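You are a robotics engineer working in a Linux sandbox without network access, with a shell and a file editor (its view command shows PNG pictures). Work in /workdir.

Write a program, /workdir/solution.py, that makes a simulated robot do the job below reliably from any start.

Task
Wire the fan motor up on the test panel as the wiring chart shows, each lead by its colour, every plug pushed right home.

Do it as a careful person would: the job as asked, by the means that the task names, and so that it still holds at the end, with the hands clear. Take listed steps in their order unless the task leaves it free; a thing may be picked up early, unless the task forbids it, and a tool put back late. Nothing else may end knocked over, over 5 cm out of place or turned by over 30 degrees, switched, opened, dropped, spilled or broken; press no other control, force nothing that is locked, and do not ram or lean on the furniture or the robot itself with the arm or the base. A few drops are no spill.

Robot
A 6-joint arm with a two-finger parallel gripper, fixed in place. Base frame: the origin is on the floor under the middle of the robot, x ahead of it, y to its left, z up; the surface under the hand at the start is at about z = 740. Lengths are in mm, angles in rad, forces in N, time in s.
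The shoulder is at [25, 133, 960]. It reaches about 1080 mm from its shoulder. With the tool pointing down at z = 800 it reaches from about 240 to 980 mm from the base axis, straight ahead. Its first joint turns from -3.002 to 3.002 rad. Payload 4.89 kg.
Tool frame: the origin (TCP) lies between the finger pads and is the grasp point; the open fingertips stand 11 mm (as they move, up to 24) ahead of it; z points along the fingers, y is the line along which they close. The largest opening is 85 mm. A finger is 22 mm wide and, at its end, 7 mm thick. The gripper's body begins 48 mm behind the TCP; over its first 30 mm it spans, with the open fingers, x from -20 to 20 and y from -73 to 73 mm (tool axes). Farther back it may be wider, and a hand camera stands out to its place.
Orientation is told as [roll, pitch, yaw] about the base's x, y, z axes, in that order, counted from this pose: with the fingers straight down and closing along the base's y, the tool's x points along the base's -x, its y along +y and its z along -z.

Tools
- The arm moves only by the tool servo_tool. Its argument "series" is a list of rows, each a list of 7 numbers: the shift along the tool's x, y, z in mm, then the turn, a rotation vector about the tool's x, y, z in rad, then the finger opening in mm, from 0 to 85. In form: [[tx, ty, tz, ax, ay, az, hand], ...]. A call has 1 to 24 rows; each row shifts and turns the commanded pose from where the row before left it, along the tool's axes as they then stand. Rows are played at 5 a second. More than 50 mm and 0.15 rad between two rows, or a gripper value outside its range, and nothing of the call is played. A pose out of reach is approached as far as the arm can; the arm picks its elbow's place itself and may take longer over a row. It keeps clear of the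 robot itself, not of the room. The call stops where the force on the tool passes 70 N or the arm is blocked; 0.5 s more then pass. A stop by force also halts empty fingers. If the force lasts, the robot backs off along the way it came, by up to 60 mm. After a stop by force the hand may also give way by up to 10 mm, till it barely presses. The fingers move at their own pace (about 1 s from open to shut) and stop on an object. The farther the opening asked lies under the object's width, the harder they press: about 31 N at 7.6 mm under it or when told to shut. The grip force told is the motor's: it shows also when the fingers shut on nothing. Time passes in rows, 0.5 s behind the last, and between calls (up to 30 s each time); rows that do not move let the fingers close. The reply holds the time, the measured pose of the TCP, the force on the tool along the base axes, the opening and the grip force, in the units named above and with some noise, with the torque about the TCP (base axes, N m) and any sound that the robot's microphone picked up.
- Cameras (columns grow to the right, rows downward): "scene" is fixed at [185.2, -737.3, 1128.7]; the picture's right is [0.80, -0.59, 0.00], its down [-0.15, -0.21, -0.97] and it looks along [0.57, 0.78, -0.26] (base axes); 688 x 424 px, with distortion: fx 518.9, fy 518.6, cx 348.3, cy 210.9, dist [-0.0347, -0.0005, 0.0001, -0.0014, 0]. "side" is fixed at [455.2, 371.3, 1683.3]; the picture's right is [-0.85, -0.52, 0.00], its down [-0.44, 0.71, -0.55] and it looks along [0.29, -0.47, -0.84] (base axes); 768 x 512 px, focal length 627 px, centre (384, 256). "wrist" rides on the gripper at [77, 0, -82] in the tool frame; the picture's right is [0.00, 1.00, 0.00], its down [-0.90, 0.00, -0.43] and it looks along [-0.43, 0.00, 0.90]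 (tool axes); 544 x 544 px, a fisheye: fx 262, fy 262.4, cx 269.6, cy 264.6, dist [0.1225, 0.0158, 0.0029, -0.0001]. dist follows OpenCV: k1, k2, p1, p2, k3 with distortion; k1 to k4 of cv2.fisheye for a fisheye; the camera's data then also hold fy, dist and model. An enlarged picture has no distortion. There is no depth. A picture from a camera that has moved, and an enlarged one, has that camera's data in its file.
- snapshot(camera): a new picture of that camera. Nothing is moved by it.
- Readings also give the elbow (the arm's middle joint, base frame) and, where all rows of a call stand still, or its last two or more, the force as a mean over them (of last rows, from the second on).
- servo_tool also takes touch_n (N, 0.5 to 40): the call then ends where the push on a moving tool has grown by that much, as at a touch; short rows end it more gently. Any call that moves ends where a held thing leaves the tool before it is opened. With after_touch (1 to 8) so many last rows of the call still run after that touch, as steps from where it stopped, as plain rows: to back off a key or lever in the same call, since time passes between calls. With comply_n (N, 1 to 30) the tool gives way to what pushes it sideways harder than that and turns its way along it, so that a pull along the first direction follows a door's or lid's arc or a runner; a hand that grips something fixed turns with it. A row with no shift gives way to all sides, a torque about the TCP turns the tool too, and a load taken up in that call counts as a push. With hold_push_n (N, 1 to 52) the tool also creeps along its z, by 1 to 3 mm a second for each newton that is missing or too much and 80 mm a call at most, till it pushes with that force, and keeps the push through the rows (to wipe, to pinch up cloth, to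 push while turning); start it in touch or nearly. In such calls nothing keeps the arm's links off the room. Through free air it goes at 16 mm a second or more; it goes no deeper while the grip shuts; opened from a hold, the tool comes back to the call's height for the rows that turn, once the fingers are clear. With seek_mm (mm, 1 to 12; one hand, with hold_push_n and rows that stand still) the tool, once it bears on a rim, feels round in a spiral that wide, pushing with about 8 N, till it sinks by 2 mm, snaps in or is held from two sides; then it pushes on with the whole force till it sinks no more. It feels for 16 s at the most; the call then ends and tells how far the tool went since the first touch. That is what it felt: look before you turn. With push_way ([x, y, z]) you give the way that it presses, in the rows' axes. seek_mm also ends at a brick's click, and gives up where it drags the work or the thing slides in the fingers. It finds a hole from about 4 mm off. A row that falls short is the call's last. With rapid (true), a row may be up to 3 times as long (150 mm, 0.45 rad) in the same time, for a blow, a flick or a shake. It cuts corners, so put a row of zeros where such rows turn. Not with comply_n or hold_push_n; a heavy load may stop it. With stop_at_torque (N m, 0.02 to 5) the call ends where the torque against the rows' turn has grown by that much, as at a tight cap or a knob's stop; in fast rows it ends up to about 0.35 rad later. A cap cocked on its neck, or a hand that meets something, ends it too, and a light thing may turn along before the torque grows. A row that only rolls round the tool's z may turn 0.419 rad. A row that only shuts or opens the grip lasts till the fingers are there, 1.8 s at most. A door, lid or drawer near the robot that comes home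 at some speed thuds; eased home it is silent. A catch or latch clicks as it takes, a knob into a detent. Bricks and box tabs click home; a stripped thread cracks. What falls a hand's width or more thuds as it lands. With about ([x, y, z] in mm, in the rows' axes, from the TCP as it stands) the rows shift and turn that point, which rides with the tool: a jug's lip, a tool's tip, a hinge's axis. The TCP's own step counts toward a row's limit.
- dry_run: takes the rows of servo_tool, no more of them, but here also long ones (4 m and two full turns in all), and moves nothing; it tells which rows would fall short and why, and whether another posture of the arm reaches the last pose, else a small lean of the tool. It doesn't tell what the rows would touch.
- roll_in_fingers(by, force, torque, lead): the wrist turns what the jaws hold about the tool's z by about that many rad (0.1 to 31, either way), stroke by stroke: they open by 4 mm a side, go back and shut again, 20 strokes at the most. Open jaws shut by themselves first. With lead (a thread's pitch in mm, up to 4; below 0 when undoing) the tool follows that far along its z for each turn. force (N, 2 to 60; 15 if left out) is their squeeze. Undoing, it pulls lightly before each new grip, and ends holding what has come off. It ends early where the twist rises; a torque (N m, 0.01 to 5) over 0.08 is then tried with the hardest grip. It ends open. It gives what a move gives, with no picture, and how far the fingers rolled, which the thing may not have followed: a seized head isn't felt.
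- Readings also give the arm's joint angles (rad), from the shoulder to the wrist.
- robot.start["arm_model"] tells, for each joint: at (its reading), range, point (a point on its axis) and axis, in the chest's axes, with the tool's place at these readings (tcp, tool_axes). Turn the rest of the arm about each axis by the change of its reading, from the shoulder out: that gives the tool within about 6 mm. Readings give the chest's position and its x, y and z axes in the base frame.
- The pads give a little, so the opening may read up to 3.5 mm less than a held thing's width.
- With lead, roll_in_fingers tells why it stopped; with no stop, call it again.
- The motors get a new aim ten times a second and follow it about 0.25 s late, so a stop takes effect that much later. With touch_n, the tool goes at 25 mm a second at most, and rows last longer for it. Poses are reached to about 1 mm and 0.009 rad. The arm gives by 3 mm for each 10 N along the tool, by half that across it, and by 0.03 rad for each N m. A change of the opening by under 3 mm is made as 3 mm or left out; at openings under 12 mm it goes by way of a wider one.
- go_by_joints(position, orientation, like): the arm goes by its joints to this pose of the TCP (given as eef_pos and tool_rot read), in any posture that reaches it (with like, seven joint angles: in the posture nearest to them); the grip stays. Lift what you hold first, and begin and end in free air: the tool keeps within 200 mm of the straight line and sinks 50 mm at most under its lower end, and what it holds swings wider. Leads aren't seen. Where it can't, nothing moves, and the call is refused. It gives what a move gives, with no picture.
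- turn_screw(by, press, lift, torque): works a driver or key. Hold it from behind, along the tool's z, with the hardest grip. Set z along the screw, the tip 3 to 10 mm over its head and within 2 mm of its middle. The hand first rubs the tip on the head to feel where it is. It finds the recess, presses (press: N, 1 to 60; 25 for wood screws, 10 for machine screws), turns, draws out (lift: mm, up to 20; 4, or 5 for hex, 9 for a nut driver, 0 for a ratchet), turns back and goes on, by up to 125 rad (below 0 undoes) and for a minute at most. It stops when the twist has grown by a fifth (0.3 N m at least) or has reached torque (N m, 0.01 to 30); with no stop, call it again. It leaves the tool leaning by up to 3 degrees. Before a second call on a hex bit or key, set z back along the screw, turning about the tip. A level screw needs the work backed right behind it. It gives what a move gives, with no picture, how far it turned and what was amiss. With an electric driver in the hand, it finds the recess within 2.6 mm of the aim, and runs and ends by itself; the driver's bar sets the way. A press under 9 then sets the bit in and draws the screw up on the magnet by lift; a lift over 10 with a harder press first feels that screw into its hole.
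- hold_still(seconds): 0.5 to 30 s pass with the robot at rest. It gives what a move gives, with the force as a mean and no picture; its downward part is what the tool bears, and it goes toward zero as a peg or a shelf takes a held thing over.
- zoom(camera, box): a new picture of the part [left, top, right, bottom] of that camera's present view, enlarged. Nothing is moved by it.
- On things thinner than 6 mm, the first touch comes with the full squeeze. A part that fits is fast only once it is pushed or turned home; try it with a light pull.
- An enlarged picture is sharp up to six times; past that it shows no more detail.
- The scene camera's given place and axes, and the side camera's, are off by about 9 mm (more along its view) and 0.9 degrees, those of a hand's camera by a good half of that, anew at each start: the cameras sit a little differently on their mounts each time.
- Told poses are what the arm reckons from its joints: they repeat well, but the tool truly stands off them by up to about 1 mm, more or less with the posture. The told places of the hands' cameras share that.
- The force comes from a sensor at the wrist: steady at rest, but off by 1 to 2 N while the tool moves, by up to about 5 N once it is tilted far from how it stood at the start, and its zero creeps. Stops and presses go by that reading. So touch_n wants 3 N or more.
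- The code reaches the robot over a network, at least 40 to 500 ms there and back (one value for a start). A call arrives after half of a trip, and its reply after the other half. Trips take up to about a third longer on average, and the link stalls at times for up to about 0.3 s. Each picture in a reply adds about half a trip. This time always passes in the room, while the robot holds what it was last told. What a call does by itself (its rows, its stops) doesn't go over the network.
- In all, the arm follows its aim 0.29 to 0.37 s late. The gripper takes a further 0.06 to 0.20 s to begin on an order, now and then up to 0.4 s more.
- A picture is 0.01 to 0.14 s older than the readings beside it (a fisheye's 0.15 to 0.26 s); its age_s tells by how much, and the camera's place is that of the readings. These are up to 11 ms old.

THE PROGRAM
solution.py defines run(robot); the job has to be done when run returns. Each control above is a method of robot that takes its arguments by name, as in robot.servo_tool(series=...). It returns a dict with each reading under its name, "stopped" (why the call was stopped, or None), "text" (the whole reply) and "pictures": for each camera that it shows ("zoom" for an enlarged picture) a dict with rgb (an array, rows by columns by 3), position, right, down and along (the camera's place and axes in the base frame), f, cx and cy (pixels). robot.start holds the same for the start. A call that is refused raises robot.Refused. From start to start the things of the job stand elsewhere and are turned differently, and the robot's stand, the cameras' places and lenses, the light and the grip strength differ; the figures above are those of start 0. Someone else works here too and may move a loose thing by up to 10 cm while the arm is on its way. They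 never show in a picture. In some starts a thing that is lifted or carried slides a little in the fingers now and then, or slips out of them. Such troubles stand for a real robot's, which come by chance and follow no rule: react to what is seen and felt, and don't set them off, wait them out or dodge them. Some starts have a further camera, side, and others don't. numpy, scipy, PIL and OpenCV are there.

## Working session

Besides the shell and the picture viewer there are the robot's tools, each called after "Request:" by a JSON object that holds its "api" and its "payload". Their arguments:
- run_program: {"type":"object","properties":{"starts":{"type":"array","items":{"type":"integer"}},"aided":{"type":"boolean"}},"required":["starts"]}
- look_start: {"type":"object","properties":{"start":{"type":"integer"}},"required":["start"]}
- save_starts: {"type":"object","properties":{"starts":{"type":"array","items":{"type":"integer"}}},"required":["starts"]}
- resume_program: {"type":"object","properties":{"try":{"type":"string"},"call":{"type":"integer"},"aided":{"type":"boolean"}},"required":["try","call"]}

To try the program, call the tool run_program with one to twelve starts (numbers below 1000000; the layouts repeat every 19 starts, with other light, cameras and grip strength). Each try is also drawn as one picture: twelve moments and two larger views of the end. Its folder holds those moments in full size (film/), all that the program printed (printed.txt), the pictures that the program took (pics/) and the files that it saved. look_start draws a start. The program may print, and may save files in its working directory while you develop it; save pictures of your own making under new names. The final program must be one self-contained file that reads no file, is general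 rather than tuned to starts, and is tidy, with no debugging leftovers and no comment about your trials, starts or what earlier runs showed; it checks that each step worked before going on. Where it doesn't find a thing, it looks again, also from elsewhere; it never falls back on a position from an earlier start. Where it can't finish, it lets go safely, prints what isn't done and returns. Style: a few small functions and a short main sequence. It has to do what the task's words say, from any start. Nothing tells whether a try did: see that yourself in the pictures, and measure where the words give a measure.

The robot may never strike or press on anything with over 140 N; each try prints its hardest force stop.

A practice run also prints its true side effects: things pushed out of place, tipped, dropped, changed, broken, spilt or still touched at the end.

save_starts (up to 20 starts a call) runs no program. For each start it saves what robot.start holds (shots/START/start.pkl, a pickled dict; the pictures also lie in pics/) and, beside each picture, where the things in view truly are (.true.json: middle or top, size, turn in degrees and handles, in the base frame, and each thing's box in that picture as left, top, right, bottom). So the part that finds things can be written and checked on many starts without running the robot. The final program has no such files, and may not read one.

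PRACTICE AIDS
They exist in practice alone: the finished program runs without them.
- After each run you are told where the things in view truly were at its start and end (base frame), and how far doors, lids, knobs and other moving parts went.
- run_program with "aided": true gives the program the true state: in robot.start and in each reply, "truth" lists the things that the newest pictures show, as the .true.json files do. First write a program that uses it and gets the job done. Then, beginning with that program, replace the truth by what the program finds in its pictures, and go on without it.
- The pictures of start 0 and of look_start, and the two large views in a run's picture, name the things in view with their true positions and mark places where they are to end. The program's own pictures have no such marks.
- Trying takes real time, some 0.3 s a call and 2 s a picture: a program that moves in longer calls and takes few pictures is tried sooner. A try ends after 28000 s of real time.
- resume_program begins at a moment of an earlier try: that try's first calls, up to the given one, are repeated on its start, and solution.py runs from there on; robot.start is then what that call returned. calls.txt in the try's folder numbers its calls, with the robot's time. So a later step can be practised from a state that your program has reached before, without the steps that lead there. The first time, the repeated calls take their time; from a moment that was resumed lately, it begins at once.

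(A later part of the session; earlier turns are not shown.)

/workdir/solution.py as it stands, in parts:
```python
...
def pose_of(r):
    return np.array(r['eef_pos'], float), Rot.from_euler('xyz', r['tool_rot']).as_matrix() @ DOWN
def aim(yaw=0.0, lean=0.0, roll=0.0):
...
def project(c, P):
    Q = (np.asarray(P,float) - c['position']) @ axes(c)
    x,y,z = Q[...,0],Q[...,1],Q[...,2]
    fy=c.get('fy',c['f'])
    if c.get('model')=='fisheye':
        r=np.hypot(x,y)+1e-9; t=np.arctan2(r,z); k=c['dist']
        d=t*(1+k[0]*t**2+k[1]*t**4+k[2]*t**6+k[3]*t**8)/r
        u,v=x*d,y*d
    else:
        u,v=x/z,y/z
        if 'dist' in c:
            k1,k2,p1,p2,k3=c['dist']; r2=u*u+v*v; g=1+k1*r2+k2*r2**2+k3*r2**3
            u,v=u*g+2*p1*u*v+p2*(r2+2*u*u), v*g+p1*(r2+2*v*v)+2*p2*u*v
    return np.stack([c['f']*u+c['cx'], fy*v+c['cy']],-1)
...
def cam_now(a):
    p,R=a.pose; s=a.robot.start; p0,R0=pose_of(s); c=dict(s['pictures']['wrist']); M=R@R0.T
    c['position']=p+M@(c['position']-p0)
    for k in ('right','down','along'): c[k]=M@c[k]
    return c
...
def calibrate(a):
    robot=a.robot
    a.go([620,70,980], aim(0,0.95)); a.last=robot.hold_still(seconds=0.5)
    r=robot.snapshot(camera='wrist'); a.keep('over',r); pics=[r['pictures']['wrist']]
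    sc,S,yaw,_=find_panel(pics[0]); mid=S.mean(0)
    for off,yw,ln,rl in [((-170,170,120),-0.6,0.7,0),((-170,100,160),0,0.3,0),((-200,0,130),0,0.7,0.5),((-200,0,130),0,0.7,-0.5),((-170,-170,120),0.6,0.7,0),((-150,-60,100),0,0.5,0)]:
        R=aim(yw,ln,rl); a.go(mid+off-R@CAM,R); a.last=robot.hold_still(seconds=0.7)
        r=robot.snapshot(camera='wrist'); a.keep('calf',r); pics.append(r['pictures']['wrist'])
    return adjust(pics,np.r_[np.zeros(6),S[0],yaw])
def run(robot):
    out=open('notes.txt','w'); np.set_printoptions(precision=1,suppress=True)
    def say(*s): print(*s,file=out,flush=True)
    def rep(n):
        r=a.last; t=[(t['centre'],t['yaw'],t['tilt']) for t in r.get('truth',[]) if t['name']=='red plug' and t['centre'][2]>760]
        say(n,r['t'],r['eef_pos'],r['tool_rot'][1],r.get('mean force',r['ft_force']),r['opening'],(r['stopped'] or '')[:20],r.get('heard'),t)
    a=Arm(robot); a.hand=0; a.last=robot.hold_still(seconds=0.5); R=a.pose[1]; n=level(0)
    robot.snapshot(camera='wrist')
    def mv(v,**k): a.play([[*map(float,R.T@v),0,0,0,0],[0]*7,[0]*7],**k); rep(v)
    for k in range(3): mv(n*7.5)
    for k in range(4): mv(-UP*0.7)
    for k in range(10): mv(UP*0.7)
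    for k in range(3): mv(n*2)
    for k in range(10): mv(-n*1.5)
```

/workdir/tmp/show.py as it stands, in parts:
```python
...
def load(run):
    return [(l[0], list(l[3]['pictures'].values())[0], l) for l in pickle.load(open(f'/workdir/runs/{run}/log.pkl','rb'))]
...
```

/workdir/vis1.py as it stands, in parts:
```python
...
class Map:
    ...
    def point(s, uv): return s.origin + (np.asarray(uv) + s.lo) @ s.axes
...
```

View /workdir/tmp/a.png

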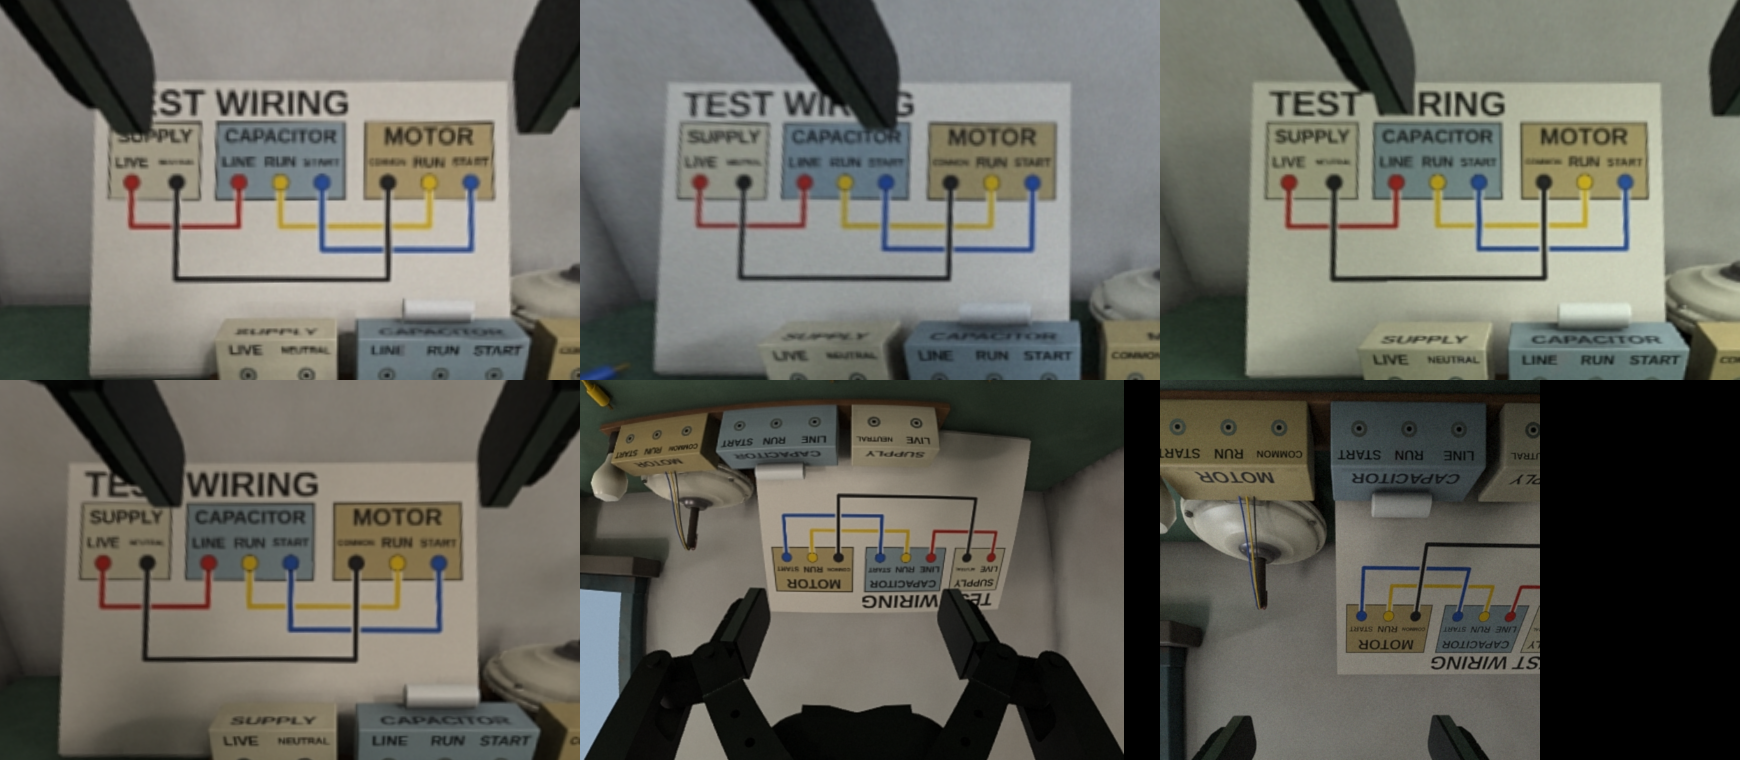

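```bash
cd /workdir; mkdir -p src; cat > src/1_base.py <<'E'
"""Wire the fan motor on the test panel as the chart behind it shows.

Once the panel is found, all places are given in its frame: x into the panel (its face is at x = 0),
y to the left of the first socket and z up from the bench. Lengths are in mm, angles in rad.
"""
from itertools import combinations

import cv2
import numpy as np
from scipy import ndimage
from scipy.optimize import least_squares
from scipy.sparse.csgraph import connected_components, dijkstra
from scipy.spatial import cKDTree
from scipy.spatial.transform import Rotation
import pickle, time  #D

X, Y, Z = np.eye(3)
BENCH = 740.0                                                     # rough height of the bench in the base frame
SPACING = np.array([0, 50, 119, 165, 211, 284, 330, 376.0])       # of the sockets along the panel
SOCKETS = 36 * Z - SPACING[:, None] * Y
RADIUS, BARREL, PIN = 7.25, 28.0, 16.0                            # of a plug
FINGERTIP, PAD = 24.0, 11.0                                       # its reach past the TCP, and its half width
LEAN = 0.15                                                       # keeps the hand back from the panel
CLEAR = 135.0                                                     # fingertips this high pass over the panel
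GUARD = 5.0                                                       # newtons that end a move near the leads
HAND = np.array([[x, side * y, z] for side in (-1, 1) for x, y, z in
                 [(11, 18, 24), (-11, 18, 24), (13, 55, -45), (-13, 55, -45), (95, 25, -70)]])
# Hue (degrees), its tolerance and the half strength of each lead's colour, all relative to the bench top.
PAINTS = {'red': (4, 17, 0.55), 'black': (46, 27, 0.125), 'yellow': (-67, 32, 0.36), 'blue': (112, 28, 0.36)}
# The same colours on the chart, relative to its paper.
INKS = {'red': (0.85, 0.25, 0.25), 'black': (0.22, 0.22, 0.22), 'yellow': (0.95, 0.8, 0.25), 'blue': (0.22, 0.38, 0.75)}
LOG, STATE = [], {}  #D
np.set_printoptions(precision=1, suppress=True, linewidth=200)  #D
def say(*s):  #D
    if 'out' in STATE: print('%4d %5.0f' % (STATE['n'], STATE['arm'].last['t']), *[round(float(v), 2) if isinstance(v, (float, np.floating)) else v for v in s], file=STATE['out'], flush=True)  #D
def truth(colour):  #D
    a = STATE['arm']  #D
    return [(a.turn.T @ (np.array(t['centre']) - a.origin), t['yaw'] + 90, t['tilt']) for t in STATE.get('truth', []) if t['name'] == colour + ' plug']  #D
def keep(name, c, **extra):  #D
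    if 'out' in STATE: LOG.append(dict(name=name, c=c, n=STATE['n'], pose=STATE['arm'].pose, truth={k: truth(k) for k in PAINTS}, **extra))  #D
class Spy:  #D
    def __init__(s, robot): s.robot = robot  #D
    def __getattr__(s, name):  #D
        f = getattr(s.robot, name)  #D
        if name in ('start', 'Refused'): return f  #D
        def call(**k):  #D
            r = f(**k); STATE['n'] += 1  #D
            if name in ('zoom', 'snapshot'): STATE['truth'] = r.get('truth', [])  #D
            if r.get('heard') or r.get('stopped'): say('     !', r.get('heard') or '', (r.get('stopped') or '')[:90])  #D
            return r  #D
        return call  #D


# ---------------------------------------------------------------- geometry and cameras

def heading(yaw):
    return np.array([np.cos(yaw), np.sin(yaw), 0.0])


def wrap(angle, period=2 * np.pi):
    return (angle + period / 2) % period - period / 2


def aim(yaw=0.0, lean=0.0, roll=0.0):
    """Tool axes with the fingers down, leaning towards the heading."""
    return Rotation.from_euler('xyz', [roll, -lean, yaw]).as_matrix() @ np.diag([-1.0, 1.0, -1.0])


def over(point, R, height):
    """The TCP that has the fingertips' lowest edge at this height over the point."""
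    return np.r_[point[:2], height + PAD * abs(R[2, 0])] - FINGERTIP * R[:, 2]


def project(cam, points):
    x, y, z = np.moveaxis((points - cam['position']) @ cam['axes'], -1, 0)
    if cam.get('model') == 'fisheye':
        r = np.hypot(x, y) + 1e-9
        angle = np.arctan2(r, z)
        z = r / (angle * np.polyval([*cam['dist'][::-1], 1], angle ** 2))
    return np.stack([cam['f'] * x / z + cam['cx'], cam.get('fy', cam['f']) * y / z + cam['cy']], -1)


def on_level(cam, pixels, height):
    """Where the fisheye's rays through these pixels meet a level plane."""
    u, v = ((pixels - [cam['cx'], cam['cy']]) / [cam['f'], cam['fy']]).T
    r, angles = np.hypot(u, v) + 1e-9, np.linspace(0, 1.5, 600)
    angle = np.interp(r, angles * np.polyval([*cam['dist'][::-1], 1], angles ** 2), angles)
    rays = np.c_[u, v, r / np.tan(angle)] @ cam['axes'].T
    return cam['position'] + rays * (height - cam['position'][2]) / np.minimum(rays[:, 2:], -1e-6)


def sample(cam, grid):
    """The picture's colours at a grid of points."""
    u, v = np.moveaxis(project(cam, grid).astype(np.float32), -1, 0)
    return cv2.remap(cam['rgb'].astype(np.float32), u, v, cv2.INTER_LINEAR)


def remount(cam, error):
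    """The camera shifted and turned on its mount."""
    return dict(cam, position=cam['position'] + cam['axes'] @ error[:3],
                axes=cam['axes'] @ Rotation.from_rotvec(error[3:6]).as_matrix())


# ---------------------------------------------------------------- the arm

class Arm:
    """The robot with its wrist camera, worked in a frame that can be set to the panel's."""

    def __init__(self, robot):
        self.robot, self.last, self.hand, self.snapped = robot, robot.start, 85.0, False
        self.origin, self.turn, self.mount = np.zeros(3), np.eye(3), np.zeros(6)
        (p, R), cam = self.pose, self.camera(robot.start['pictures']['wrist'])
        self.lens = dict(cam, position=R.T @ (cam['position'] - p), axes=R.T @ cam['axes'])

    @property
    def pose(self):
        R = Rotation.from_euler('xyz', self.last['tool_rot']).as_matrix() @ aim()
        return self.turn.T @ (self.last['eef_pos'] - self.origin), self.turn.T @ R

    @property
    def force(self):
        return self.turn.T @ self.last.get('mean force', self.last['ft_force'])

    @property
    def height(self):
        p, R = self.pose
        return p[2] - over(p, R, 0)[2]

    def rows(self, way, step=45.0, turn=0.13):
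        (p, R), rows = self.pose, []
        for q, S in way:
            w = Rotation.from_matrix(R.T @ S).as_rotvec()
            n = int(np.ceil(max(1, np.linalg.norm(q - p) / step, np.linalg.norm(w) / turn)))
            for i in range(n):
                axes = R @ Rotation.from_rotvec(w * i / n).as_matrix()
                rows.append(np.r_[axes.T @ (q - p) / n, w / n, self.hand].tolist())
            p, R = q, S
        return rows

    def play(self, rows, **options):
        """Run the rows; False if something stopped them."""
        for i in range(0, len(rows), 24):
            self.last = self.robot.servo_tool(series=rows[i:i + 24], **options)
            self.snapped |= 'snap' in str(self.last.get('heard'))
            if self.last['stopped']:
                return False
        return True

    def go(self, *way, step=45.0, **options):
        return self.play(self.rows(way, step), **options)

    def nudge(self, shift, steps=1, **options):
        """Shift the commanded pose, then stand still for a mean of the force."""
        row = np.r_[self.pose[1].T @ shift / steps, 0, 0, 0, self.hand].tolist()
        return self.play([row] * steps + [[0.0] * 6 + [self.hand]] * 2, **options)

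    def grip(self, opening):
        self.hand = float(opening)
        self.play([[0.0] * 6 + [self.hand]])
        return self.last['opening']

    def reaches(self, *way):
        return not self.robot.dry_run(series=self.rows(way, 150.0, 0.5)).get('would fall short')

    def rise(self):
        p, R = self.pose
        if self.height < CLEAR - 5:
            self.go((over(p + FINGERTIP * R[:, 2], R, CLEAR), R))

    def hover(self, place, R=aim()):
        """Bring the camera to this place."""
        self.rise()
        self.go((place - R @ self.lens['position'], R))

    def camera(self, picture):
        axes = np.array([picture['right'], picture['down'], picture['along']]).T
        cam = dict(picture, position=self.turn.T @ (picture['position'] - self.origin), axes=self.turn.T @ axes)
        return remount(cam, self.mount)

    def look(self, target=None, size=0.0):
        """A picture at rest: the whole view, or enlarged to about this far around the target."""
        self.last = self.robot.hold_still(seconds=0.6)
        if target is None:
            return self.camera(self.robot.snapshot(camera='wrist')['pictures']['wrist'])
        p, R = self.pose
        cam = remount(dict(self.lens, position=p + R @ self.lens['position'], axes=R @ self.lens['axes']), self.mount)
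        half = cam['f'] * size / np.linalg.norm(target - cam['position'])
        middle = np.clip(project(cam, target), half, len(cam['rgb']) - half)
        box = [int(v) for v in (*(middle - half), *(middle + half))]
        return self.camera(self.robot.zoom(camera='wrist', box=box)['pictures']['zoom'])


# ---------------------------------------------------------------- the panel and its chart

def match_socket(cam, guess, yaw, reach, cell):
    """How well and where a socket's rings show on the panel's face near the guess."""
    def ticks(half):
        return np.arange(-half, half + cell / 2, cell)

    def peak(a, b, c):
        return np.clip(0.5 * (a - c) / min(a - 2 * b + c, -1e-9), -1, 1)

    r = np.hypot(*np.meshgrid(ticks(9), ticks(9)))
    rings = np.select([r < 2.4, (r > 4.5) & (r < 7.5)], [0.1, 0.7], 1.0).astype(np.float32)
    blur = max(0.3, 0.7 * np.linalg.norm(guess - cam['position']) / cam['f'])
    left, g = heading(yaw + np.pi / 2), ticks(9 + reach)
    face = sample(cam, guess + g[None, :, None] * left + g[:, None, None] * Z).mean(2)
    fit = cv2.matchTemplate(face, cv2.GaussianBlur(rings, (0, 0), blur / cell), cv2.TM_CCOEFF_NORMED)
    j, i = np.add(np.unravel_index(fit[1:-1, 1:-1].argmax(), np.subtract(fit.shape, 2)), 1)
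    u, v = np.array([i + peak(*fit[j, i - 1:i + 2]), j + peak(*fit[j - 1:j + 2, i])]) * cell - reach
    return fit[j, i], guess + u * left + v * Z


def spot_panel(cam):
    """The first socket and the heading of the row of sockets in one picture, or None."""
    grey = np.log(cam['rgb'].mean(2).astype(np.float32) + 10)
    dark = cv2.GaussianBlur(grey, (0, 0), 2.5) - cv2.GaussianBlur(grey, (0, 0), 1.0)
    level = BENCH + SOCKETS[0, 2]
    spots = on_level(cam, np.argwhere((dark == ndimage.maximum_filter(dark, 5)) & (dark > 0.04))[:, ::-1], level)
    spots = [p for p in spots if np.linalg.norm(p - cam['position']) < 700 and p[0] > cam['position'][0] + 80]
    matches = sorted((match_socket(cam, p, 0, 1.5, 0.5) for p in spots), key=lambda m: -m[0])[:20]
    spots = [complex(*on_level(cam, project(cam, p[None]), level)[0, :2]) for fit, p in matches if fit > 0.6]
    best, panel = 5.0, None
    for a, b in combinations(sorted(spots, key=lambda p: -p.imag), 2):
        for i, j in combinations(SPACING, 2):
            step = (b - a) / (j - i)
            row = a + step * (SPACING - i)
            votes = np.clip(1 - (abs(row[:, None] - spots).min(1) / 10) ** 2, 0, 1).sum()
            if votes > best and abs(abs(step) - 1) < 0.06 and abs(np.angle(step * 1j)) < 0.7:
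                best, panel = votes, np.array([row[0].real, row[0].imag, level, np.angle(step * 1j)])
    return panel


def adjust(cams, panel):
    """Fit the camera's mount and the panel's place to the sockets in all pictures; None if they disagree."""
    def row(x):
        return x[6:9] + SPACING[:, None] * heading(x[9] - np.pi / 2)

    def misses(x):
        return np.concatenate([x[:3] / 100, x[3:6] * 5] + [
            (project(remount(cam, x), row(x)[k]) - pixel) * np.linalg.norm(row(x)[k] - cam['position']) / cam['f']
            for cam, k, pixel in seen])

    x = np.r_[np.zeros(6), panel]
    for reach, cell in ((14, 0.5), (6, 0.5), (2, 0.25)):
        found = [(cam, k, *match_socket(remount(cam, x), p, x[9], reach, cell))
                 for cam in cams for k, p in enumerate(row(x))]
        seen = [(cam, k, project(remount(cam, x), p)) for cam, k, fit, p in found if fit > 0.85]
        result = least_squares(misses, x, loss='soft_l1', f_scale=0.5, x_scale='jac')
        x = result.x
    say('adjust', x[:3], x[3:6] * 1000, x[6:9], x[9] * 1000, len(seen), result.fun.std())  #D
    return x if len(seen) >= 20 and result.fun.std() < 0.5 else None


def find_panel(arm):
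    """Find the sockets, measure them from several sides and make the panel's frame the arm's."""
    views = [((-170, 170, 120), (-0.6, 0.7)), ((-170, 100, 160), (0, 0.3)), ((-200, 0, 130), (0, 0.7, 0.5)),
             ((-200, 0, 130), (0, 0.7, -0.5)), ((-170, -170, 120), (0.6, 0.7)), ((-150, -60, 100), (0, 0.5))]
    for x, y, yaw in ((510, 70, 0), (440, 150, 0.2), (560, -20, -0.2), (400, 0, 0)):
        arm.hover(np.array([x, y, BENCH + 225]), aim(yaw, 0.95))
        cams = [arm.look()]
        keep('over', cams[0])  #D
        panel = spot_panel(cams[0])
        if panel is None:
            continue
        turn = Rotation.from_rotvec(panel[3] * Z).as_matrix()
        for offset, angles in views:
            arm.hover(panel[:3] + turn @ (offset - SPACING.mean() * Y), turn @ aim(*angles))
            cams.append(arm.look())
            keep('cal', cams[-1])  #D
        fit = adjust(cams, panel)
        if fit is not None:
            arm.mount, arm.origin = fit[:6], fit[6:9] - SOCKETS[0]
            arm.turn = Rotation.from_rotvec(fit[9] * Z).as_matrix()
            return True
    return False


def chart_colours(cam):
    """The colours of the chart's row of terminal dots, which is spaced like the sockets."""
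    up, across = np.mgrid[120:260, -260:320]
    sheet = sample(cam, 57 * X - across[..., None] * Y + up[..., None] * np.array([0.461, 0, 0.887]))
    sheet /= np.percentile(sheet[:45, 130:450], 70, axis=(0, 1))
    ink = 1 - sheet.min(2)
    dots = cv2.morphologyEx(ink, cv2.MORPH_OPEN, cv2.getStructuringElement(cv2.MORPH_ELLIPSE, (9, 9)))
    dots = cv2.GaussianBlur(dots, (0, 0), 3) - cv2.GaussianBlur(dots, (0, 0), 10)
    rows = [(first + scale * SPACING).astype(int) for first in range(200) for scale in np.arange(0.8, 1.0, 0.01)]
    scores = np.array([dots[:, row].sum(1) for row in rows])
    n, line = np.unravel_index(scores.argmax(), scores.shape)
    tones = cv2.blur(sheet, (5, 5))[line, rows[n]]
    say('chart', line, rows[n], scores.max(), (tones * 100).round().astype(int).tolist())  #D
    return [min(INKS, key=lambda colour: np.linalg.norm(tone - INKS[colour])) for tone in tones]


def read_chart(arm):
    """The pair of sockets for each colour, from left to right, or None."""
    for y, lean in ((-40, 1.05), (-110, 1.15), (20, 1.0)):
        arm.hover(np.array([-210.0, y, 240]), aim(0, lean))
        cam = arm.look()
        keep('chart', cam)  #D
        colours = chart_colours(cam)
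        if all(colours.count(colour) == 2 for colour in INKS):
            return {colour: [k for k, c in enumerate(colours) if c == colour] for colour in colours}
    return None


E
cat > src/2_see.py <<'E'
# ---------------------------------------------------------------- seeing the leads

def tint(rgb):
    """Red over green, blue over green and brightness, as logarithms: shade leaves the first two alone."""
    red, green, blue = np.moveaxis(np.log(rgb + 8.0), -1, 0)
    return np.stack([red - green, blue - green, green], -1).astype(np.float32)


def shares(tints):
    """How surely each tint, taken relative to the bench, is each colour. Brass counts as yellow."""
    red, blue, light = np.moveaxis(tints, -1, 0)
    strength, hue = np.hypot(red, blue), np.degrees(np.arctan2(blue, red))
    share = {colour: np.clip((spread - abs(hue - middle)) / 8 + 0.5, 0, 1) * np.clip(strength / half - 0.5, 0, 1)
             for colour, (middle, spread, half) in PAINTS.items()}
    share['black'] *= (strength < 0.5) * np.clip((0.6 - light) / 0.3, 0, 1)
    return share


class Map:
    """A level plane over the bench, pieced together from pictures and sorted into the leads' colours."""

    def __init__(self, cams, low, high, cell, level=RADIUS):
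        self.low, self.cell = np.array(low[:2]), cell
        x, y = np.mgrid[low[0]:high[0]:cell, low[1]:high[1]:cell]
        self.points = np.stack([x, y, np.full(x.shape, level)], -1)
        bench = (x < -10) | (x < 45) & ((y > 55) | (y < -460))
        nearest, tints, stride = np.full(x.shape, np.inf), np.zeros(x.shape + (3,), np.float32), int(6 / cell)
        for cam in cams:
            pixels, rays = project(cam, self.points), (self.points - cam['position']) @ cam['axes']
            distance = np.linalg.norm(rays, axis=-1)
            seen = bench & (pixels > 1).all(-1) & (pixels < len(cam['rgb']) - 2).all(-1)
            seen &= (rays[..., 1] < 0.145 * rays[..., 2]) & (rays[..., 2] > 0.5 * distance)    # not behind the fingers
            if seen.any():
                own = tint(cv2.GaussianBlur(sample(cam, self.points), (0, 0), 0.7))
                coarse = np.where(seen[..., None], own, np.median(own[seen], 0))[::stride, ::stride]
                own -= cv2.resize(ndimage.median_filter(coarse, (13, 13, 1)), x.shape[::-1])
                seen &= distance < nearest
                nearest[seen], tints[seen] = distance[seen], own[seen]
        self.seen, self.share, self.mask = np.isfinite(nearest), shares(tints), {}
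        for colour, share in self.share.items():
            labels = ndimage.label(share > 0.5)[0]
            self.mask[colour] = (labels > 0) & (np.bincount(labels.ravel())[labels] * cell ** 2 > 130)

    def others(self, colour):
        return np.any([mask for c, mask in self.mask.items() if c != colour], 0)

    def grow(self, mask, margin):
        return ndimage.distance_transform_edt(~mask) * self.cell <= margin if mask.any() else mask

    def mean(self, layer, poses, along, across):
        """The layer's mean over a grid of points laid out from each pose (x, y, yaw)."""
        poses = np.asarray(poses)[..., None]
        grid = np.add.outer(along, 1j * np.asarray(across)).ravel()
        points = poses[..., 0, :] + 1j * poses[..., 1, :] + grid * np.exp(1j * poses[..., 2, :])
        cells = [(points.real - self.low[0]) / self.cell, (points.imag - self.low[1]) / self.cell]
        return ndimage.map_coordinates(layer.astype(np.float32), cells, order=1).mean(-1)

    def free(self, colour, pose, half_width, ahead):
        """Whether the fingers have room beside this pose, with no other lead across it."""
        lanes = np.arange(half_width + 4, 20.0, 1.5)
        beside = self.mean(self.mask[colour], pose, np.arange(-16, 9, 2), np.r_[lanes, -lanes])
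        near = self.mean(self.others(colour), pose, np.arange(-18, 13, 2), np.arange(-20, 21, 2))
        across = self.mean(self.others(colour), pose, np.arange(-26, ahead, 2), np.arange(-6, 7, 2))
        return beside < 0.03 and near + across < 0.01


def best_pose(score, pose, reach, turn):
    """The pose (x, y, yaw) near the given one that scores best, and its score."""
    for turns in (37, 9, 9):
        steps = np.linspace(-reach, reach, 7)
        poses = pose + np.stack(np.meshgrid(steps, steps, np.linspace(-turn, turn, turns)), -1).reshape(-1, 3)
        scores = score(poses)
        pose, reach, turn = poses[scores.argmax()], reach / 3, 3 * turn / turns
    return np.r_[pose[:2], wrap(pose[2])], scores.max()


def find_plugs(m, colour, least):
    """The poses of the loose plugs of one colour (barrel's middle, pin's heading), the surest first."""
    own, brass = (ndimage.gaussian_filter(m.share[c], 0.8 / m.cell) for c in (colour, 'yellow'))

    def score(poses):
        barrel = m.mean(own, poses, np.linspace(-13, 13, 9), [-6, -2, 2, 6])
        around = (m.mean(own, poses, np.linspace(-12, 12, 5), [-11, -8.5, 8.5, 11])
                  + m.mean(own, poses, [-18, -15.5, 15.5, 18], [-6, 6]))
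        pin = m.mean(brass, poses, [18, 22, 26], [0]) - m.mean(brass, poses, [35, 39, 43], [0])
        return barrel - 0.5 * around + 0.35 * (pin + m.mean(own, poses, [-18, -23, -28, -33], [0]))

    thick = ndimage.gaussian_filter(own, 5 / m.cell)
    peaks = (thick == ndimage.maximum_filter(thick, int(15 / m.cell))) & (thick > 0.5)
    fits = [best_pose(score, np.r_[p[:2], 0], 8, np.pi) for p in m.points[peaks][np.argsort(-thick[peaks])][:12]]
    plugs = []
    for pose, value in sorted(fits, key=lambda fit: -fit[1]):
        if value > least and all(np.linalg.norm((pose - other)[:2]) > 12 for other in plugs):
            plugs.append(pose)
    say('  plugs', colour, [(p * [1, 1, 57.3], round(float(v), 2)) for p, v in sorted(fits, key=lambda fit: -fit[1])[:3] if v > 0.5])  #D
    return plugs


def trace(m, colour, socket=None):
    """Poses (x, y, yaw) every 5 mm along a lead, from its socket if it has one."""
    points = m.points[::2, ::2, :2][m.mask[colour][::2, ::2]]
    if len(points) < 50:
        return np.zeros((0, 3))
    tree = cKDTree(points)
    hops = tree.sparse_distance_matrix(tree, 28).tocsr().power(1.5)
    labels = connected_components(hops, directed=False)[1]
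    start = np.argmax(labels == np.bincount(labels).argmax()) if socket is None else tree.query(socket[:2])[1]
    for _ in range(2 if socket is None else 1):
        costs, before = dijkstra(hops, indices=start, return_predecessors=True)
        start = np.where(np.isfinite(costs), costs, 0).argmax()
    chain = [start]
    while before[chain[0]] >= 0:
        chain.insert(0, before[chain[0]])
    line = ndimage.gaussian_filter1d(points[chain], 2, axis=0, mode='nearest')
    length = np.r_[0, np.cumsum(np.linalg.norm(np.diff(line, axis=0), axis=1))]
    x, y = (np.interp(np.arange(0, length[-1] + 10, 5), length, v) for v in line.T)
    return np.c_[x, y, np.arctan2(np.gradient(y), np.gradient(x))]


def survey(arm, attempt):
    """Map the bench in front of the panel, from slightly different places at each attempt."""
    x, shift = ((-210, 0), (-170, 40), (-240, -30))[attempt % 3]
    cams = []
    for y in (110, -170, -440)[::1 if arm.pose[0][1] > -170 else -1]:
        arm.hover(np.array([x, y + shift, 330.0]))
        cams.append(arm.look())
    keep('survey', cams)  #D
    return Map(cams, (-500, -585), (45, 340), 1.0)


def close_look(arm, place, level=RADIUS):
    """Map a small patch from straight above."""
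    target = np.r_[place[:2], level]
    arm.hover(np.array([min(place[0], -20), place[1], CLEAR + 110]))
    cam = arm.look(target, 65)
    keep('close', cam, target=target)  #D
    return Map([cam], target - 65, target + 65, 0.5, level)


def plug_gap(arm, colour, socket):
    """How far the plug in this socket stands out from the panel's face, or None if there is none."""
    m = close_look(arm, socket - 25 * X, socket[2])
    own = ndimage.gaussian_filter(m.share[colour], 1.0)
    gaps, sides = np.meshgrid(np.arange(-3, 14, 0.25), np.arange(-2.5, 2.6, 0.5))
    poses = np.c_[-BARREL - gaps.ravel(), socket[1] + sides.ravel(), 0 * gaps.ravel()]
    shoulder = (m.mean(own, poses, np.arange(0.5, 6), [-5.8, 5.8]) - m.mean(own, poses, -np.arange(0.5, 6), [-5.8, 5.8])
                + m.mean(own, poses, np.arange(-8, 12, 2), [0]) - m.mean(own, poses, np.arange(0, 12, 2), [-9.5, 9.5]))
    say('  gap', colour, socket[1], gaps.flat[shoulder.argmax()], sides.flat[shoulder.argmax()], shoulder.max(), [t for t in truth(colour) if abs(t[0][1] - socket[1]) < 20])  #D
    return gaps.flat[shoulder.argmax()] if shoulder.max() > 1.3 else None


def held_plug(arm, tip):
    """Look at the plug in the fingers."""
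    p, R = arm.pose
    cam = arm.look(p + R @ tip - 10 * R @ aim(0, LEAN).T @ X, 28)
    keep('held', cam, tip=tip)  #D
    return tip, 0.0


E
cat > src/3_do.py <<'E'
# ---------------------------------------------------------------- handling the leads

def fits(point, R):
    """Whether the hand stays off the panel, the wall and the things beside the panel when it grips here."""
    x, y, z = (over(point, R, 0) + HAND @ R.T).T
    return ((x < -6) | (z > 125)).all() and -580 < y.min() and y.max() < 370


def let_go(arm):
    arm.grip(26)
    arm.rise()


def put_down(arm, *way):
    """Take what is held along the way as far as it goes freely, lower it and let go."""
    if arm.last['opening'] > 2.5:
        arm.go(*way, touch_n=GUARD)
        p, R = arm.pose
        arm.go((over(p + FINGERTIP * R[:, 2], R, 1.5), R), touch_n=GUARD)
    let_go(arm)


def grasp(arm, point, R, width):
    """Set the fingertips on the bench astride the point and shut them; True if they hold this width."""
    way = [(over(point, R, height), R) for height in (CLEAR, 7, -2)]
    if not (fits(point, R) and arm.reaches(*way)):
        say('  out of reach', fits(point, R))  #D
        return False
    arm.hand = max(18.0, width + 8)
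    arm.go(way[0])
    if arm.go(way[1], touch_n=GUARD):
        arm.go(way[2], step=1.5, touch_n=3.5)
    say('  down', arm.height, arm.force, arm.pose[0] - way[2][0])  #D
    if arm.height < 2.5:
        arm.nudge(0.7 * Z)
        arm.grip(0)
        say('  shut', arm.last['opening'], arm.last['grasp_force'], arm.height, arm.force)  #D
        if -2.5 < arm.last['opening'] - width < 1.5:
            return True
    let_go(arm)
    return False


def take_cable(arm, m, colour, line, wanted, new_heading, attempt):
    """Grip the cable at a free spot near the wanted index of its line.

    Returns the index and the tool axes that turn the cable there to the new heading, or None.
    """
    def tool_axes(yaw):
        turn = np.clip(wrap(new_heading - yaw), -2, 2)
        middle = wrap(yaw + turn / 2, np.pi)
        return aim(middle - turn / 2), aim(middle + turn / 2)

    spots = [i for i in sorted(range(12, len(line) - 12), key=lambda i: abs(i - wanted))
             if m.free(colour, line[i], 4, 15) and fits(line[i], tool_axes(line[i, 2])[0])]
    say('  cable spots', len(line), wanted, spots[:12])  #D
    for i in spots[attempt % 3::5][:3]:
        near = close_look(arm, line[i])
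        own = ndimage.gaussian_filter(near.share[colour], 3)
        pose, value = best_pose(lambda poses: near.mean(own, poses, np.arange(-12, 13, 4), [0])
                                - 0.01 * np.linalg.norm((poses - line[i])[:, :2], axis=1), line[i], 18, 0.6)
        R, turned = tool_axes(pose[2])
        say('  cable', i, line[i] * [1, 1, 57.3], pose * [1, 1, 57.3], value, near.free(colour, pose, 2.5, 15))  #D
        if value > 0.4 and near.free(colour, pose, 2.5, 15) and grasp(arm, pose, R, 4.5):
            return i, turned
    return None


def free_place(m, colour, sockets, keep_out):
    """The middle of the emptiest stretch of bench for a whole lead, near its sockets."""
    taken = m.grow(m.others(colour), 8) | keep_out
    crowd = ndimage.uniform_filter(taken.astype(np.float32), (250, 150))
    x, y = m.points[..., 0], m.points[..., 1]
    cost = 20000 * crowd + np.hypot(x / 2, y - sockets[:, 1].mean())
    cost[(x > -200) | (x < -345) | (y > 220) | (y < -480)] = np.inf
    return m.points.reshape(-1, 3)[cost.argmin()] * [1, 1, 0]


def move_lead(arm, m, colour, sockets, keep_out, attempt):
    """Lift a loose lead by its middle and lay it down in a free place, plugs towards the panel."""
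    line = trace(m, colour)
    if len(line) < 30:
        return
    bend = np.sign(wrap(np.diff(line[:, 2])).sum()) or 1
    place = free_place(m, colour, sockets, keep_out)
    say('move', colour, 'to', place, 'bend', bend)  #D
    held = take_cable(arm, m, colour, line, len(line) // 2, -bend * np.pi / 2, attempt)
    if held:
        (p, R), (i, turned) = arm.pose, held
        hang = min(5 * max(i, len(line) - i) + PIN, 300)
        lift = np.r_[min(p[0], -240), p[1]]
        first, last = place + 115 * X, place - 105 * X
        if arm.go((over(lift, R, 40), R), (over(lift, R, hang + 45), R), touch_n=GUARD):
            keep('film', arm.look())  #D
            put_down(arm, (over(first, turned, hang + 45), turned), (over(first, turned, hang + 5), turned),
                     (over(last + 20 * X, turned, 25), turned), (over(last, turned, 10), turned))
        else:
            put_down(arm, (p + 10 * Z, R))


def move_end(arm, m, colour, plugged, empty, attempt):
    """Draw the loose end of a half plugged lead out into the open, as far as its slack allows."""
    line, side = trace(m, colour, plugged), np.sign(empty[1] - plugged[1])
    say('move end', colour)  #D
    held = take_cable(arm, m, colour, line, len(line) - 18, side * np.pi / 2, attempt)
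    if held:
        (p, R), (i, turned) = arm.pose, held
        slack = min(5 * i, 300)
        place = plugged + slack * np.array([-0.77, side * (0.15, -0.1, 0.3)[attempt % 3], 0])
        put_down(arm, (over((p + place) / 2, R, 20), R), (over(place, turned, 60), turned))


def pick_plug(arm, colour, pose):
    """Look at the plug closely and grip its barrel; returns its tip in the tool frame, or None."""
    m = close_look(arm, pose)
    plugs = sorted(find_plugs(m, colour, 1.0), key=lambda plug: np.linalg.norm((plug - pose)[:2]))
    say('  truth', truth(colour), plugs and m.free(colour, plugs[0], RADIUS, 34))  #D
    if not plugs or not m.free(colour, plugs[0], RADIUS, 34):
        return None
    middle, ahead = np.r_[plugs[0][:2], RADIUS], heading(plugs[0][2])
    if not grasp(arm, middle - 3.5 * ahead, aim(plugs[0][2], LEAN), 2 * RADIUS):
        return None
    p, R = arm.pose
    return R.T @ (middle + (BARREL / 2 + PIN) * ahead - p) * [1, 0, 1]


def press(arm, rest, travel):
    """Push the held plug in by small steps, giving way to side forces, till it snaps home."""
    end, swing = arm.pose[0][0] + travel, 1.5
    for _ in range(24):
        force = arm.force - rest
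        say('    press', end - arm.pose[0][0], force, arm.pose[0][1:], arm.last['opening'])  #D
        if arm.snapped or force[0] < -30 or arm.pose[0][0] > end:
            break
        aside = np.clip(0.22 * force * (abs(force) > 1.2), -1.2, 1.2) * [0, 1, 1]
        if force[0] < -20:
            swing = -swing
            aside += swing * Z
        arm.nudge(aside + (0.7 if force[0] < -20 or np.hypot(*force[1:]) > 4 else 1.5) * X)
    if arm.snapped and arm.force[0] - rest[0] > -15:
        arm.nudge(1.5 * X)
    say('    pressed', arm.snapped, end - arm.pose[0][0], arm.force - rest)  #D
    arm.nudge(0.15 * min(arm.force[0] - rest[0], 0) * X)


def enter(arm, tip, R, socket):
    """Bring the pin into the socket's mouth; returns the force at rest in front of it, or None."""
    def depth():
        return (arm.pose[0] + arm.pose[1] @ tip)[0]

    front = socket - 6 * X - R @ tip
    if not arm.go((front - 12 * X, R), (front, R), touch_n=GUARD):
        return None
    arm.nudge(0 * X)
    say('  front', front - arm.pose[0])  #D
    if np.linalg.norm((front - arm.pose[0])[1:]) > 0.4:
        arm.nudge(front - arm.pose[0])
    rest = arm.force
    say('  front', front - arm.pose[0], rest)  #D
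    arm.nudge(12 * X, steps=9, touch_n=6)
    say('  enter', depth(), arm.force - rest)  #D
    if depth() < 3.5:
        keep('miss', arm.look(socket - 8 * X, 28), tip=tip)  #D
        arm.play([[0.0] * 7] * 4, hold_push_n=10, seek_mm=4, push_way=(R.T @ X).tolist())
        say('  seek', depth(), arm.pose[0] - front, arm.last['opening'])  #D
    arm.nudge(0 * X)
    return rest if depth() > 3.5 else None


def plug_in(arm, tip, socket):
    """Carry the held plug to the socket and push it in; put it back if it sits badly in the fingers."""
    (start, grip), R = arm.pose, aim(0, LEAN)
    back = socket - start
    lifted = over(np.r_[min(start[0] + 15 * back[0] / np.linalg.norm(back), -90), start[1]], grip, 55)
    held_plug(arm, tip)  #D
    arm.snapped, rest = False, None
    if arm.go((lifted, grip), (socket - 70 * X + 22 * Z - R @ tip, R), touch_n=GUARD) and arm.last['opening'] > 11:
        seen = held_plug(arm, tip)
        if seen is not None:
            tip, R = seen[0], aim(0, LEAN - seen[1])
            rest = enter(arm, tip, R, socket)
    if rest is None:
        p, R = arm.pose
        put_down(arm, (np.r_[min(p[0], -90), p[1], lifted[2]], R), (lifted, grip), (start + 10 * Z, grip))
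        return False
    press(arm, rest, PIN + 4 - (arm.pose[0] + arm.pose[1] @ tip)[0])
    let_go(arm)
    return True


def push_home(arm, colour, socket):
    """Check that the plug is flush, pushing it from behind if not; returns its gap, or None for no plug."""
    gap = plug_gap(arm, colour, socket)
    for _ in range(3):
        if gap is None or gap < 2 and arm.snapped:
            break
        R, behind = aim(0, LEAN), socket - (BARREL + gap + PAD + 2) * X
        arm.hand, arm.snapped = 22.0, False
        arm.go((over(behind, R, CLEAR), R))
        if arm.go((over(behind, R, socket[2] - 10), R), touch_n=GUARD):
            arm.nudge(0 * X)
            rest = arm.force
            arm.grip(0)
            press(arm, rest, gap + 6)
        let_go(arm)
        gap, arm.snapped = plug_gap(arm, colour, socket), True
    return gap


def next_plug(m, colour, sockets, empty):
    """The plug to take next, its socket and whether the lead lies well for that; None if a plug is missing."""
    plugs = [p for p in find_plugs(m, colour, 0.75) if p[0] < -35][:len(empty)]
    if len(plugs) < len(empty):
        return None
    if len(empty) == 1:
        return plugs[0], empty[0], True
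    left, right = sorted(plugs, key=lambda p: -p[1])
    options = [(np.linalg.norm(partner[:2] - sockets[k, :2]) + 5 * max(0, 50 - side * (sockets[k, 1] - partner[1])), k, plug)
               for k, side, plug, partner in ((0, 1, left, right), (1, -1, right, left))]
    stretch, k, plug = min(options, key=lambda option: option[0])
    say('  stretch', stretch, k)  #D
    return plug, k, stretch < 300


def work_area(m, colour, sockets, with_lead):
    """The part of the map that the lead sweeps on its way to hanging from its sockets."""
    corners = [(x, y) for x in (0, -195) for y in (sockets[0, 1] + 15, sockets[1, 1] - 15)]
    points = np.vstack([corners, m.points[m.mask[colour] & with_lead][:, :2]])
    area = np.zeros(m.seen.shape, np.uint8)
    cv2.fillConvexPoly(area, cv2.convexHull((points - m.low)[:, ::-1].astype(np.int32)), 1)
    return m.grow(area > 0, 10)


def wire(arm, colour, wiring, gaps):
    """Plug in both ends of one lead, first moving loose leads that are in its way."""
    sockets, moves, stuck = SOCKETS[wiring[colour]], dict.fromkeys(wiring, 0), False
    loose = [c for c, pair in wiring.items() if c != colour and all(gaps[k] is None for k in pair)]
    for attempt in range(16):
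        empty = [i for i, k in enumerate(wiring[colour]) if gaps[k] is None]
        if not empty:
            return
        say('==', colour, attempt, empty)  #D
        m = survey(arm, attempt)
        plug, i, handy = next_plug(m, colour, sockets, empty) or (None, 0, False)
        if len(empty) == 2:
            wired = np.any([m.mask[c] & (c != colour and c not in loose) for c in wiring], 0)
            handy = handy and not (m.grow(wired, 5) & m.mask[colour]).any() or plug is not None and moves[colour] > 0
            area = work_area(m, colour, sockets, handy)
            in_way = [c for c in loose if moves[c] < 2 and (m.mask[c] & area).sum() > 20]
            if in_way or stuck or not handy:
                c = in_way[0] if in_way else colour
                move_lead(arm, m, c, SOCKETS[wiring[c]], area & bool(in_way), attempt)
                moves[c], stuck = moves[c] + 1, False
                continue
        elif stuck or not handy:
            move_end(arm, m, colour, sockets[1 - empty[0]], sockets[empty[0]], attempt)
            stuck = False
            continue
        tip = pick_plug(arm, colour, plug)
        stuck = tip is None
        if not stuck and plug_in(arm, tip, sockets[i]):
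            gaps[wiring[colour][i]] = push_home(arm, colour, sockets[i])


def run(robot):
    robot = Spy(robot); STATE.update(n=0, out=open('notes.txt', 'w'))  #D
    arm = Arm(robot)
    STATE['arm'] = arm  #D
    try:  #D
        main(arm)  #D
    finally:  #D
        pickle.dump(dict(log=LOG, frame=(arm.origin, arm.turn, arm.mount)), open('log.pkl', 'wb'))  #D
def main(arm):  #D
    wiring = find_panel(arm) and read_chart(arm)
    if not wiring:
        print('Nothing is wired: the panel or its chart could not be made out.')
        return
    gaps = [None] * len(SOCKETS)
    for _ in range(2):
        for colour in wiring:
            wire(arm, colour, wiring, gaps)
        say('== final check')  #D
        for colour, pair in wiring.items():
            for k in pair:
                arm.snapped = True
                gaps[k] = push_home(arm, colour, SOCKETS[k])
        if None not in gaps:
            break
    arm.hover(np.array([-300.0, -170, 330]))
    keep('survey', [arm.look()])  #D
    for colour, pair in wiring.items():
        for k in pair:
            if gaps[k] is None or gaps[k] >= 2:
                print(f'Not done: the {colour} plug is not home in socket {k + 1} from the left.')
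E
cat > build.sh <<'E'
#!/bin/bash
cd /workdir; cat src/1_base.py src/2_see.py src/3_do.py > dev.py
grep -v '  #D$' dev.py > final.py
if [ "$1" = final ]; then cp final.py solution.py; else cp dev.py solution.py; fi
python3 -c "import dev, final" && wc -l final.py
E
chmod +x build.sh; ./build.sh
cat > tmp/t1.py <<'E'
import dev as S, numpy as np, time
from tmp.show import *
import sys
S.say=lambda *a: print(*a)
for run in ['006_start0','006_start5','006_start11','006_start16']:
    L=load(run); x=pickle.load(open(f'runs/{run}/x.pkl','rb'))
    cams=[dict(l[1],position=np.array(l[1]['position']),axes=np.array([l[1]['right'],l[1]['down'],l[1]['along']]).T) for l in L[:7]]
    t=time.time(); p=S.spot_panel(cams[0]); f=S.adjust(cams,p); print(p,x[6:9],time.time()-t)
    c=S.remount(cams[0],f); c['position']=c['position']-(f[6:9]-S.SOCKETS[0]); print(S.chart_colours(c))
E
python3 -m tmp.t1
```

```text
700 final.py
adjust [ 0.5  2.4 -9.4] [-3.2 -9.5 -5.9] [859.2 145.1 776.9] -0.552380714524562 51 0.14691095997696635
[860.  146.8 776.   -0. ] [859.2 145.1 776.9] 1.0161733627319336
chart 77 [132 177 239 280 321 387 429 470] 2.3375862 [[70, 20, 18], [17, 17, 18], [75, 20, 19], [96, 82, 18], [21, 39, 81], [19, 20, 21], [99, 85, 18], [22, 40, 83]]
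['red', 'black', 'red', 'yellow', 'blue', 'black', 'yellow', 'blue']
adjust [ 0.1  1.7 -7.2] [ 0.7  2.5 12.9] [809.3 294.3 775.2] -0.10112397038075746 49 0.268539523019872
[805.8 285.2 776.    0. ] [809.3 294.3 775.2] 1.1572794914245605
chart 77 [119 163 224 265 306 371 412 453] 2.3818746 [[75, 22, 21], [17, 18, 19], [78, 22, 22], [99, 84, 21], [20, 38, 81], [19, 20, 22], [104, 88, 19], [22, 42, 87]]
['red', 'black', 'red', 'yellow', 'blue', 'black', 'yellow', 'blue']
adjust [  7.2  -3.6 -10.5] [-7.9  5.3 -4.3] [760.6 194.8 775.8] -1.2236864767810758 49 0.12090501506741266
[770.6 185.9 776.   -0. ] [760.6 194.8 775.8] 1.1291487216949463
chart 77 [128 173 235 276 317 383 425 466] 2.384736 [[69, 19, 17], [15, 16, 17], [72, 19, 18], [92, 78, 16], [20, 38, 80], [20, 21, 22], [104, 89, 19], [23, 43, 88]]
['red', 'black', 'red', 'yellow', 'blue', 'black', 'yellow', 'blue']
adjust [-1.7  0.5 -9.3] [-2.2 -1.3 -3.5] [759.  145.6 775.9] -0.7538494886265608 51 0.21361461970798068
[763.9 146.9 776.   -0. ] [758.9 145.6 775.8] 1.1431963443756104
chart 77 [101 146 208 249 290 356 398 439] 2.332452 [[67, 17, 15], [15, 15, 16], [73, 18, 17], [91, 77, 13], [19, 36, 79], [19, 19, 21], [100, 85, 15], [20, 38, 83]]
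['red', 'black', 'red', 'yellow', 'blue', 'black', 'yellow', 'blue']
```

Request:
{"api": "run_program", "payload": {"starts": [0,11], "aided": true}}

```text
start 0: the program ran to its end; ended at 1141 s after 621 calls; force stops 0; side effects: none; picture: runs/009_start0/film.png
truly, at the start (base frame, mm): red test lead middle [645.0, -66.0, 744.0]; red plug middle [757.0, -4.0, 747.0], turned -91.0 degrees; red plug middle [757.0, -132.0, 747.0], turned -93.0 degrees; yellow test lead middle [708.0, -357.0, 743.0]; yellow plug middle [792.0, -262.0, 747.0], turned -69.0 degrees; yellow plug middle [834.0, -371.0, 747.0], turned -69.0 degrees; blue test lead middle [682.0, 60.0, 743.0]; blue plug middle [741.0, 171.0, 747.0], turned -57.0 degrees; blue plug middle [807.0, 77.0, 747.0], turned -54.0 degrees; black test lead middle [688.0, -154.0, 744.0]; black plug middle [786.0, -73.0, 747.0], turned -78.0 degrees; black plug middle [810.0, -187.0, 747.0], turned -78.0 degrees
truly, at the end (base frame, mm): red test lead middle [739.0, 84.0, 757.0]; red plug middle [849.0, 145.0, 776.0], turned -90.0 degrees; red plug middle [849.0, 26.0, 776.0], turned -90.0 degrees; yellow test lead middle [742.0, -101.0, 757.0]; yellow plug middle [849.0, -20.0, 776.0], turned -90.0 degrees; yellow plug middle [849.0, -185.0, 776.0], turned -90.0 degrees; blue test lead middle [744.0, -147.0, 760.0]; blue plug middle [849.0, -231.0, 776.0], turned 90.0 degrees; blue plug middle [849.0, -66.0, 776.0], turned 90.0 degrees; black test lead middle [751.0, -21.0, 759.0]; black plug middle [849.0, 95.0, 776.0], turned -90.0 degrees; black plug middle [849.0, -139.0, 776.0], turned -90.0 degrees; wiring chart middle [1014.0, 105.0, 873.0], turned -90.0 degrees

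start 11: the program ran to its end; ended at 2335 s after 1590 calls; force stops 0; side effects: none; picture: runs/009_start11/film.png
truly, at the start (base frame, mm): red test lead middle [547.0, 65.0, 744.0]; red plug middle [628.0, 164.0, 747.0], turned -69.0 degrees; red plug middle [671.0, 56.0, 747.0], turned -65.0 degrees; yellow test lead middle [577.0, -304.0, 743.0]; yellow plug middle [684.0, -237.0, 747.0], turned -85.0 degrees; yellow plug middle [693.0, -352.0, 747.0], turned -85.0 degrees; blue test lead middle [573.0, 174.0, 745.0]; blue plug middle [668.0, 275.0, 747.0], turned -68.0 degrees; blue plug middle [685.0, 161.0, 747.0], turned -61.0 degrees; black test lead middle [583.0, 57.0, 745.0]; black plug middle [701.0, 104.0, 747.0], turned -94.0 degrees; black plug middle [688.0, -9.0, 747.0], turned -95.0 degrees; wide washer middle [610.0, -437.0, 757.0], turned -90.0 degrees; wing nut middle [670.0, -437.0, 757.0], turned -105.0 degrees
truly, at the end (base frame, mm): red test lead middle [655.0, 163.0, 763.0]; red plug middle [749.0, 195.0, 776.0], turned -90.0 degrees; red plug middle [749.0, 76.0, 776.0], turned -91.0 degrees; yellow test lead middle [642.0, -52.0, 757.0]; yellow plug middle [749.0, 30.0, 776.0], turned -90.0 degrees; yellow plug middle [749.0, -135.0, 776.0], turned -90.0 degrees; blue test lead middle [681.0, -144.0, 781.0]; blue plug middle [749.0, -181.0, 776.0], turned 90.0 degrees; blue plug middle [560.0, -96.0, 747.0], turned -110.0 degrees; black test lead middle [577.0, 119.0, 755.0]; black plug middle [571.0, -2.0, 747.0], turned 52.0 degrees; black plug middle [749.0, 145.0, 776.0], turned 90.0 degrees; wiring chart middle [917.0, 160.0, 873.0], turned -89.0 degrees
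Not done: the black plug is not home in socket 6 from the left.
Not done: the blue plug is not home in socket 5 from the left.
```

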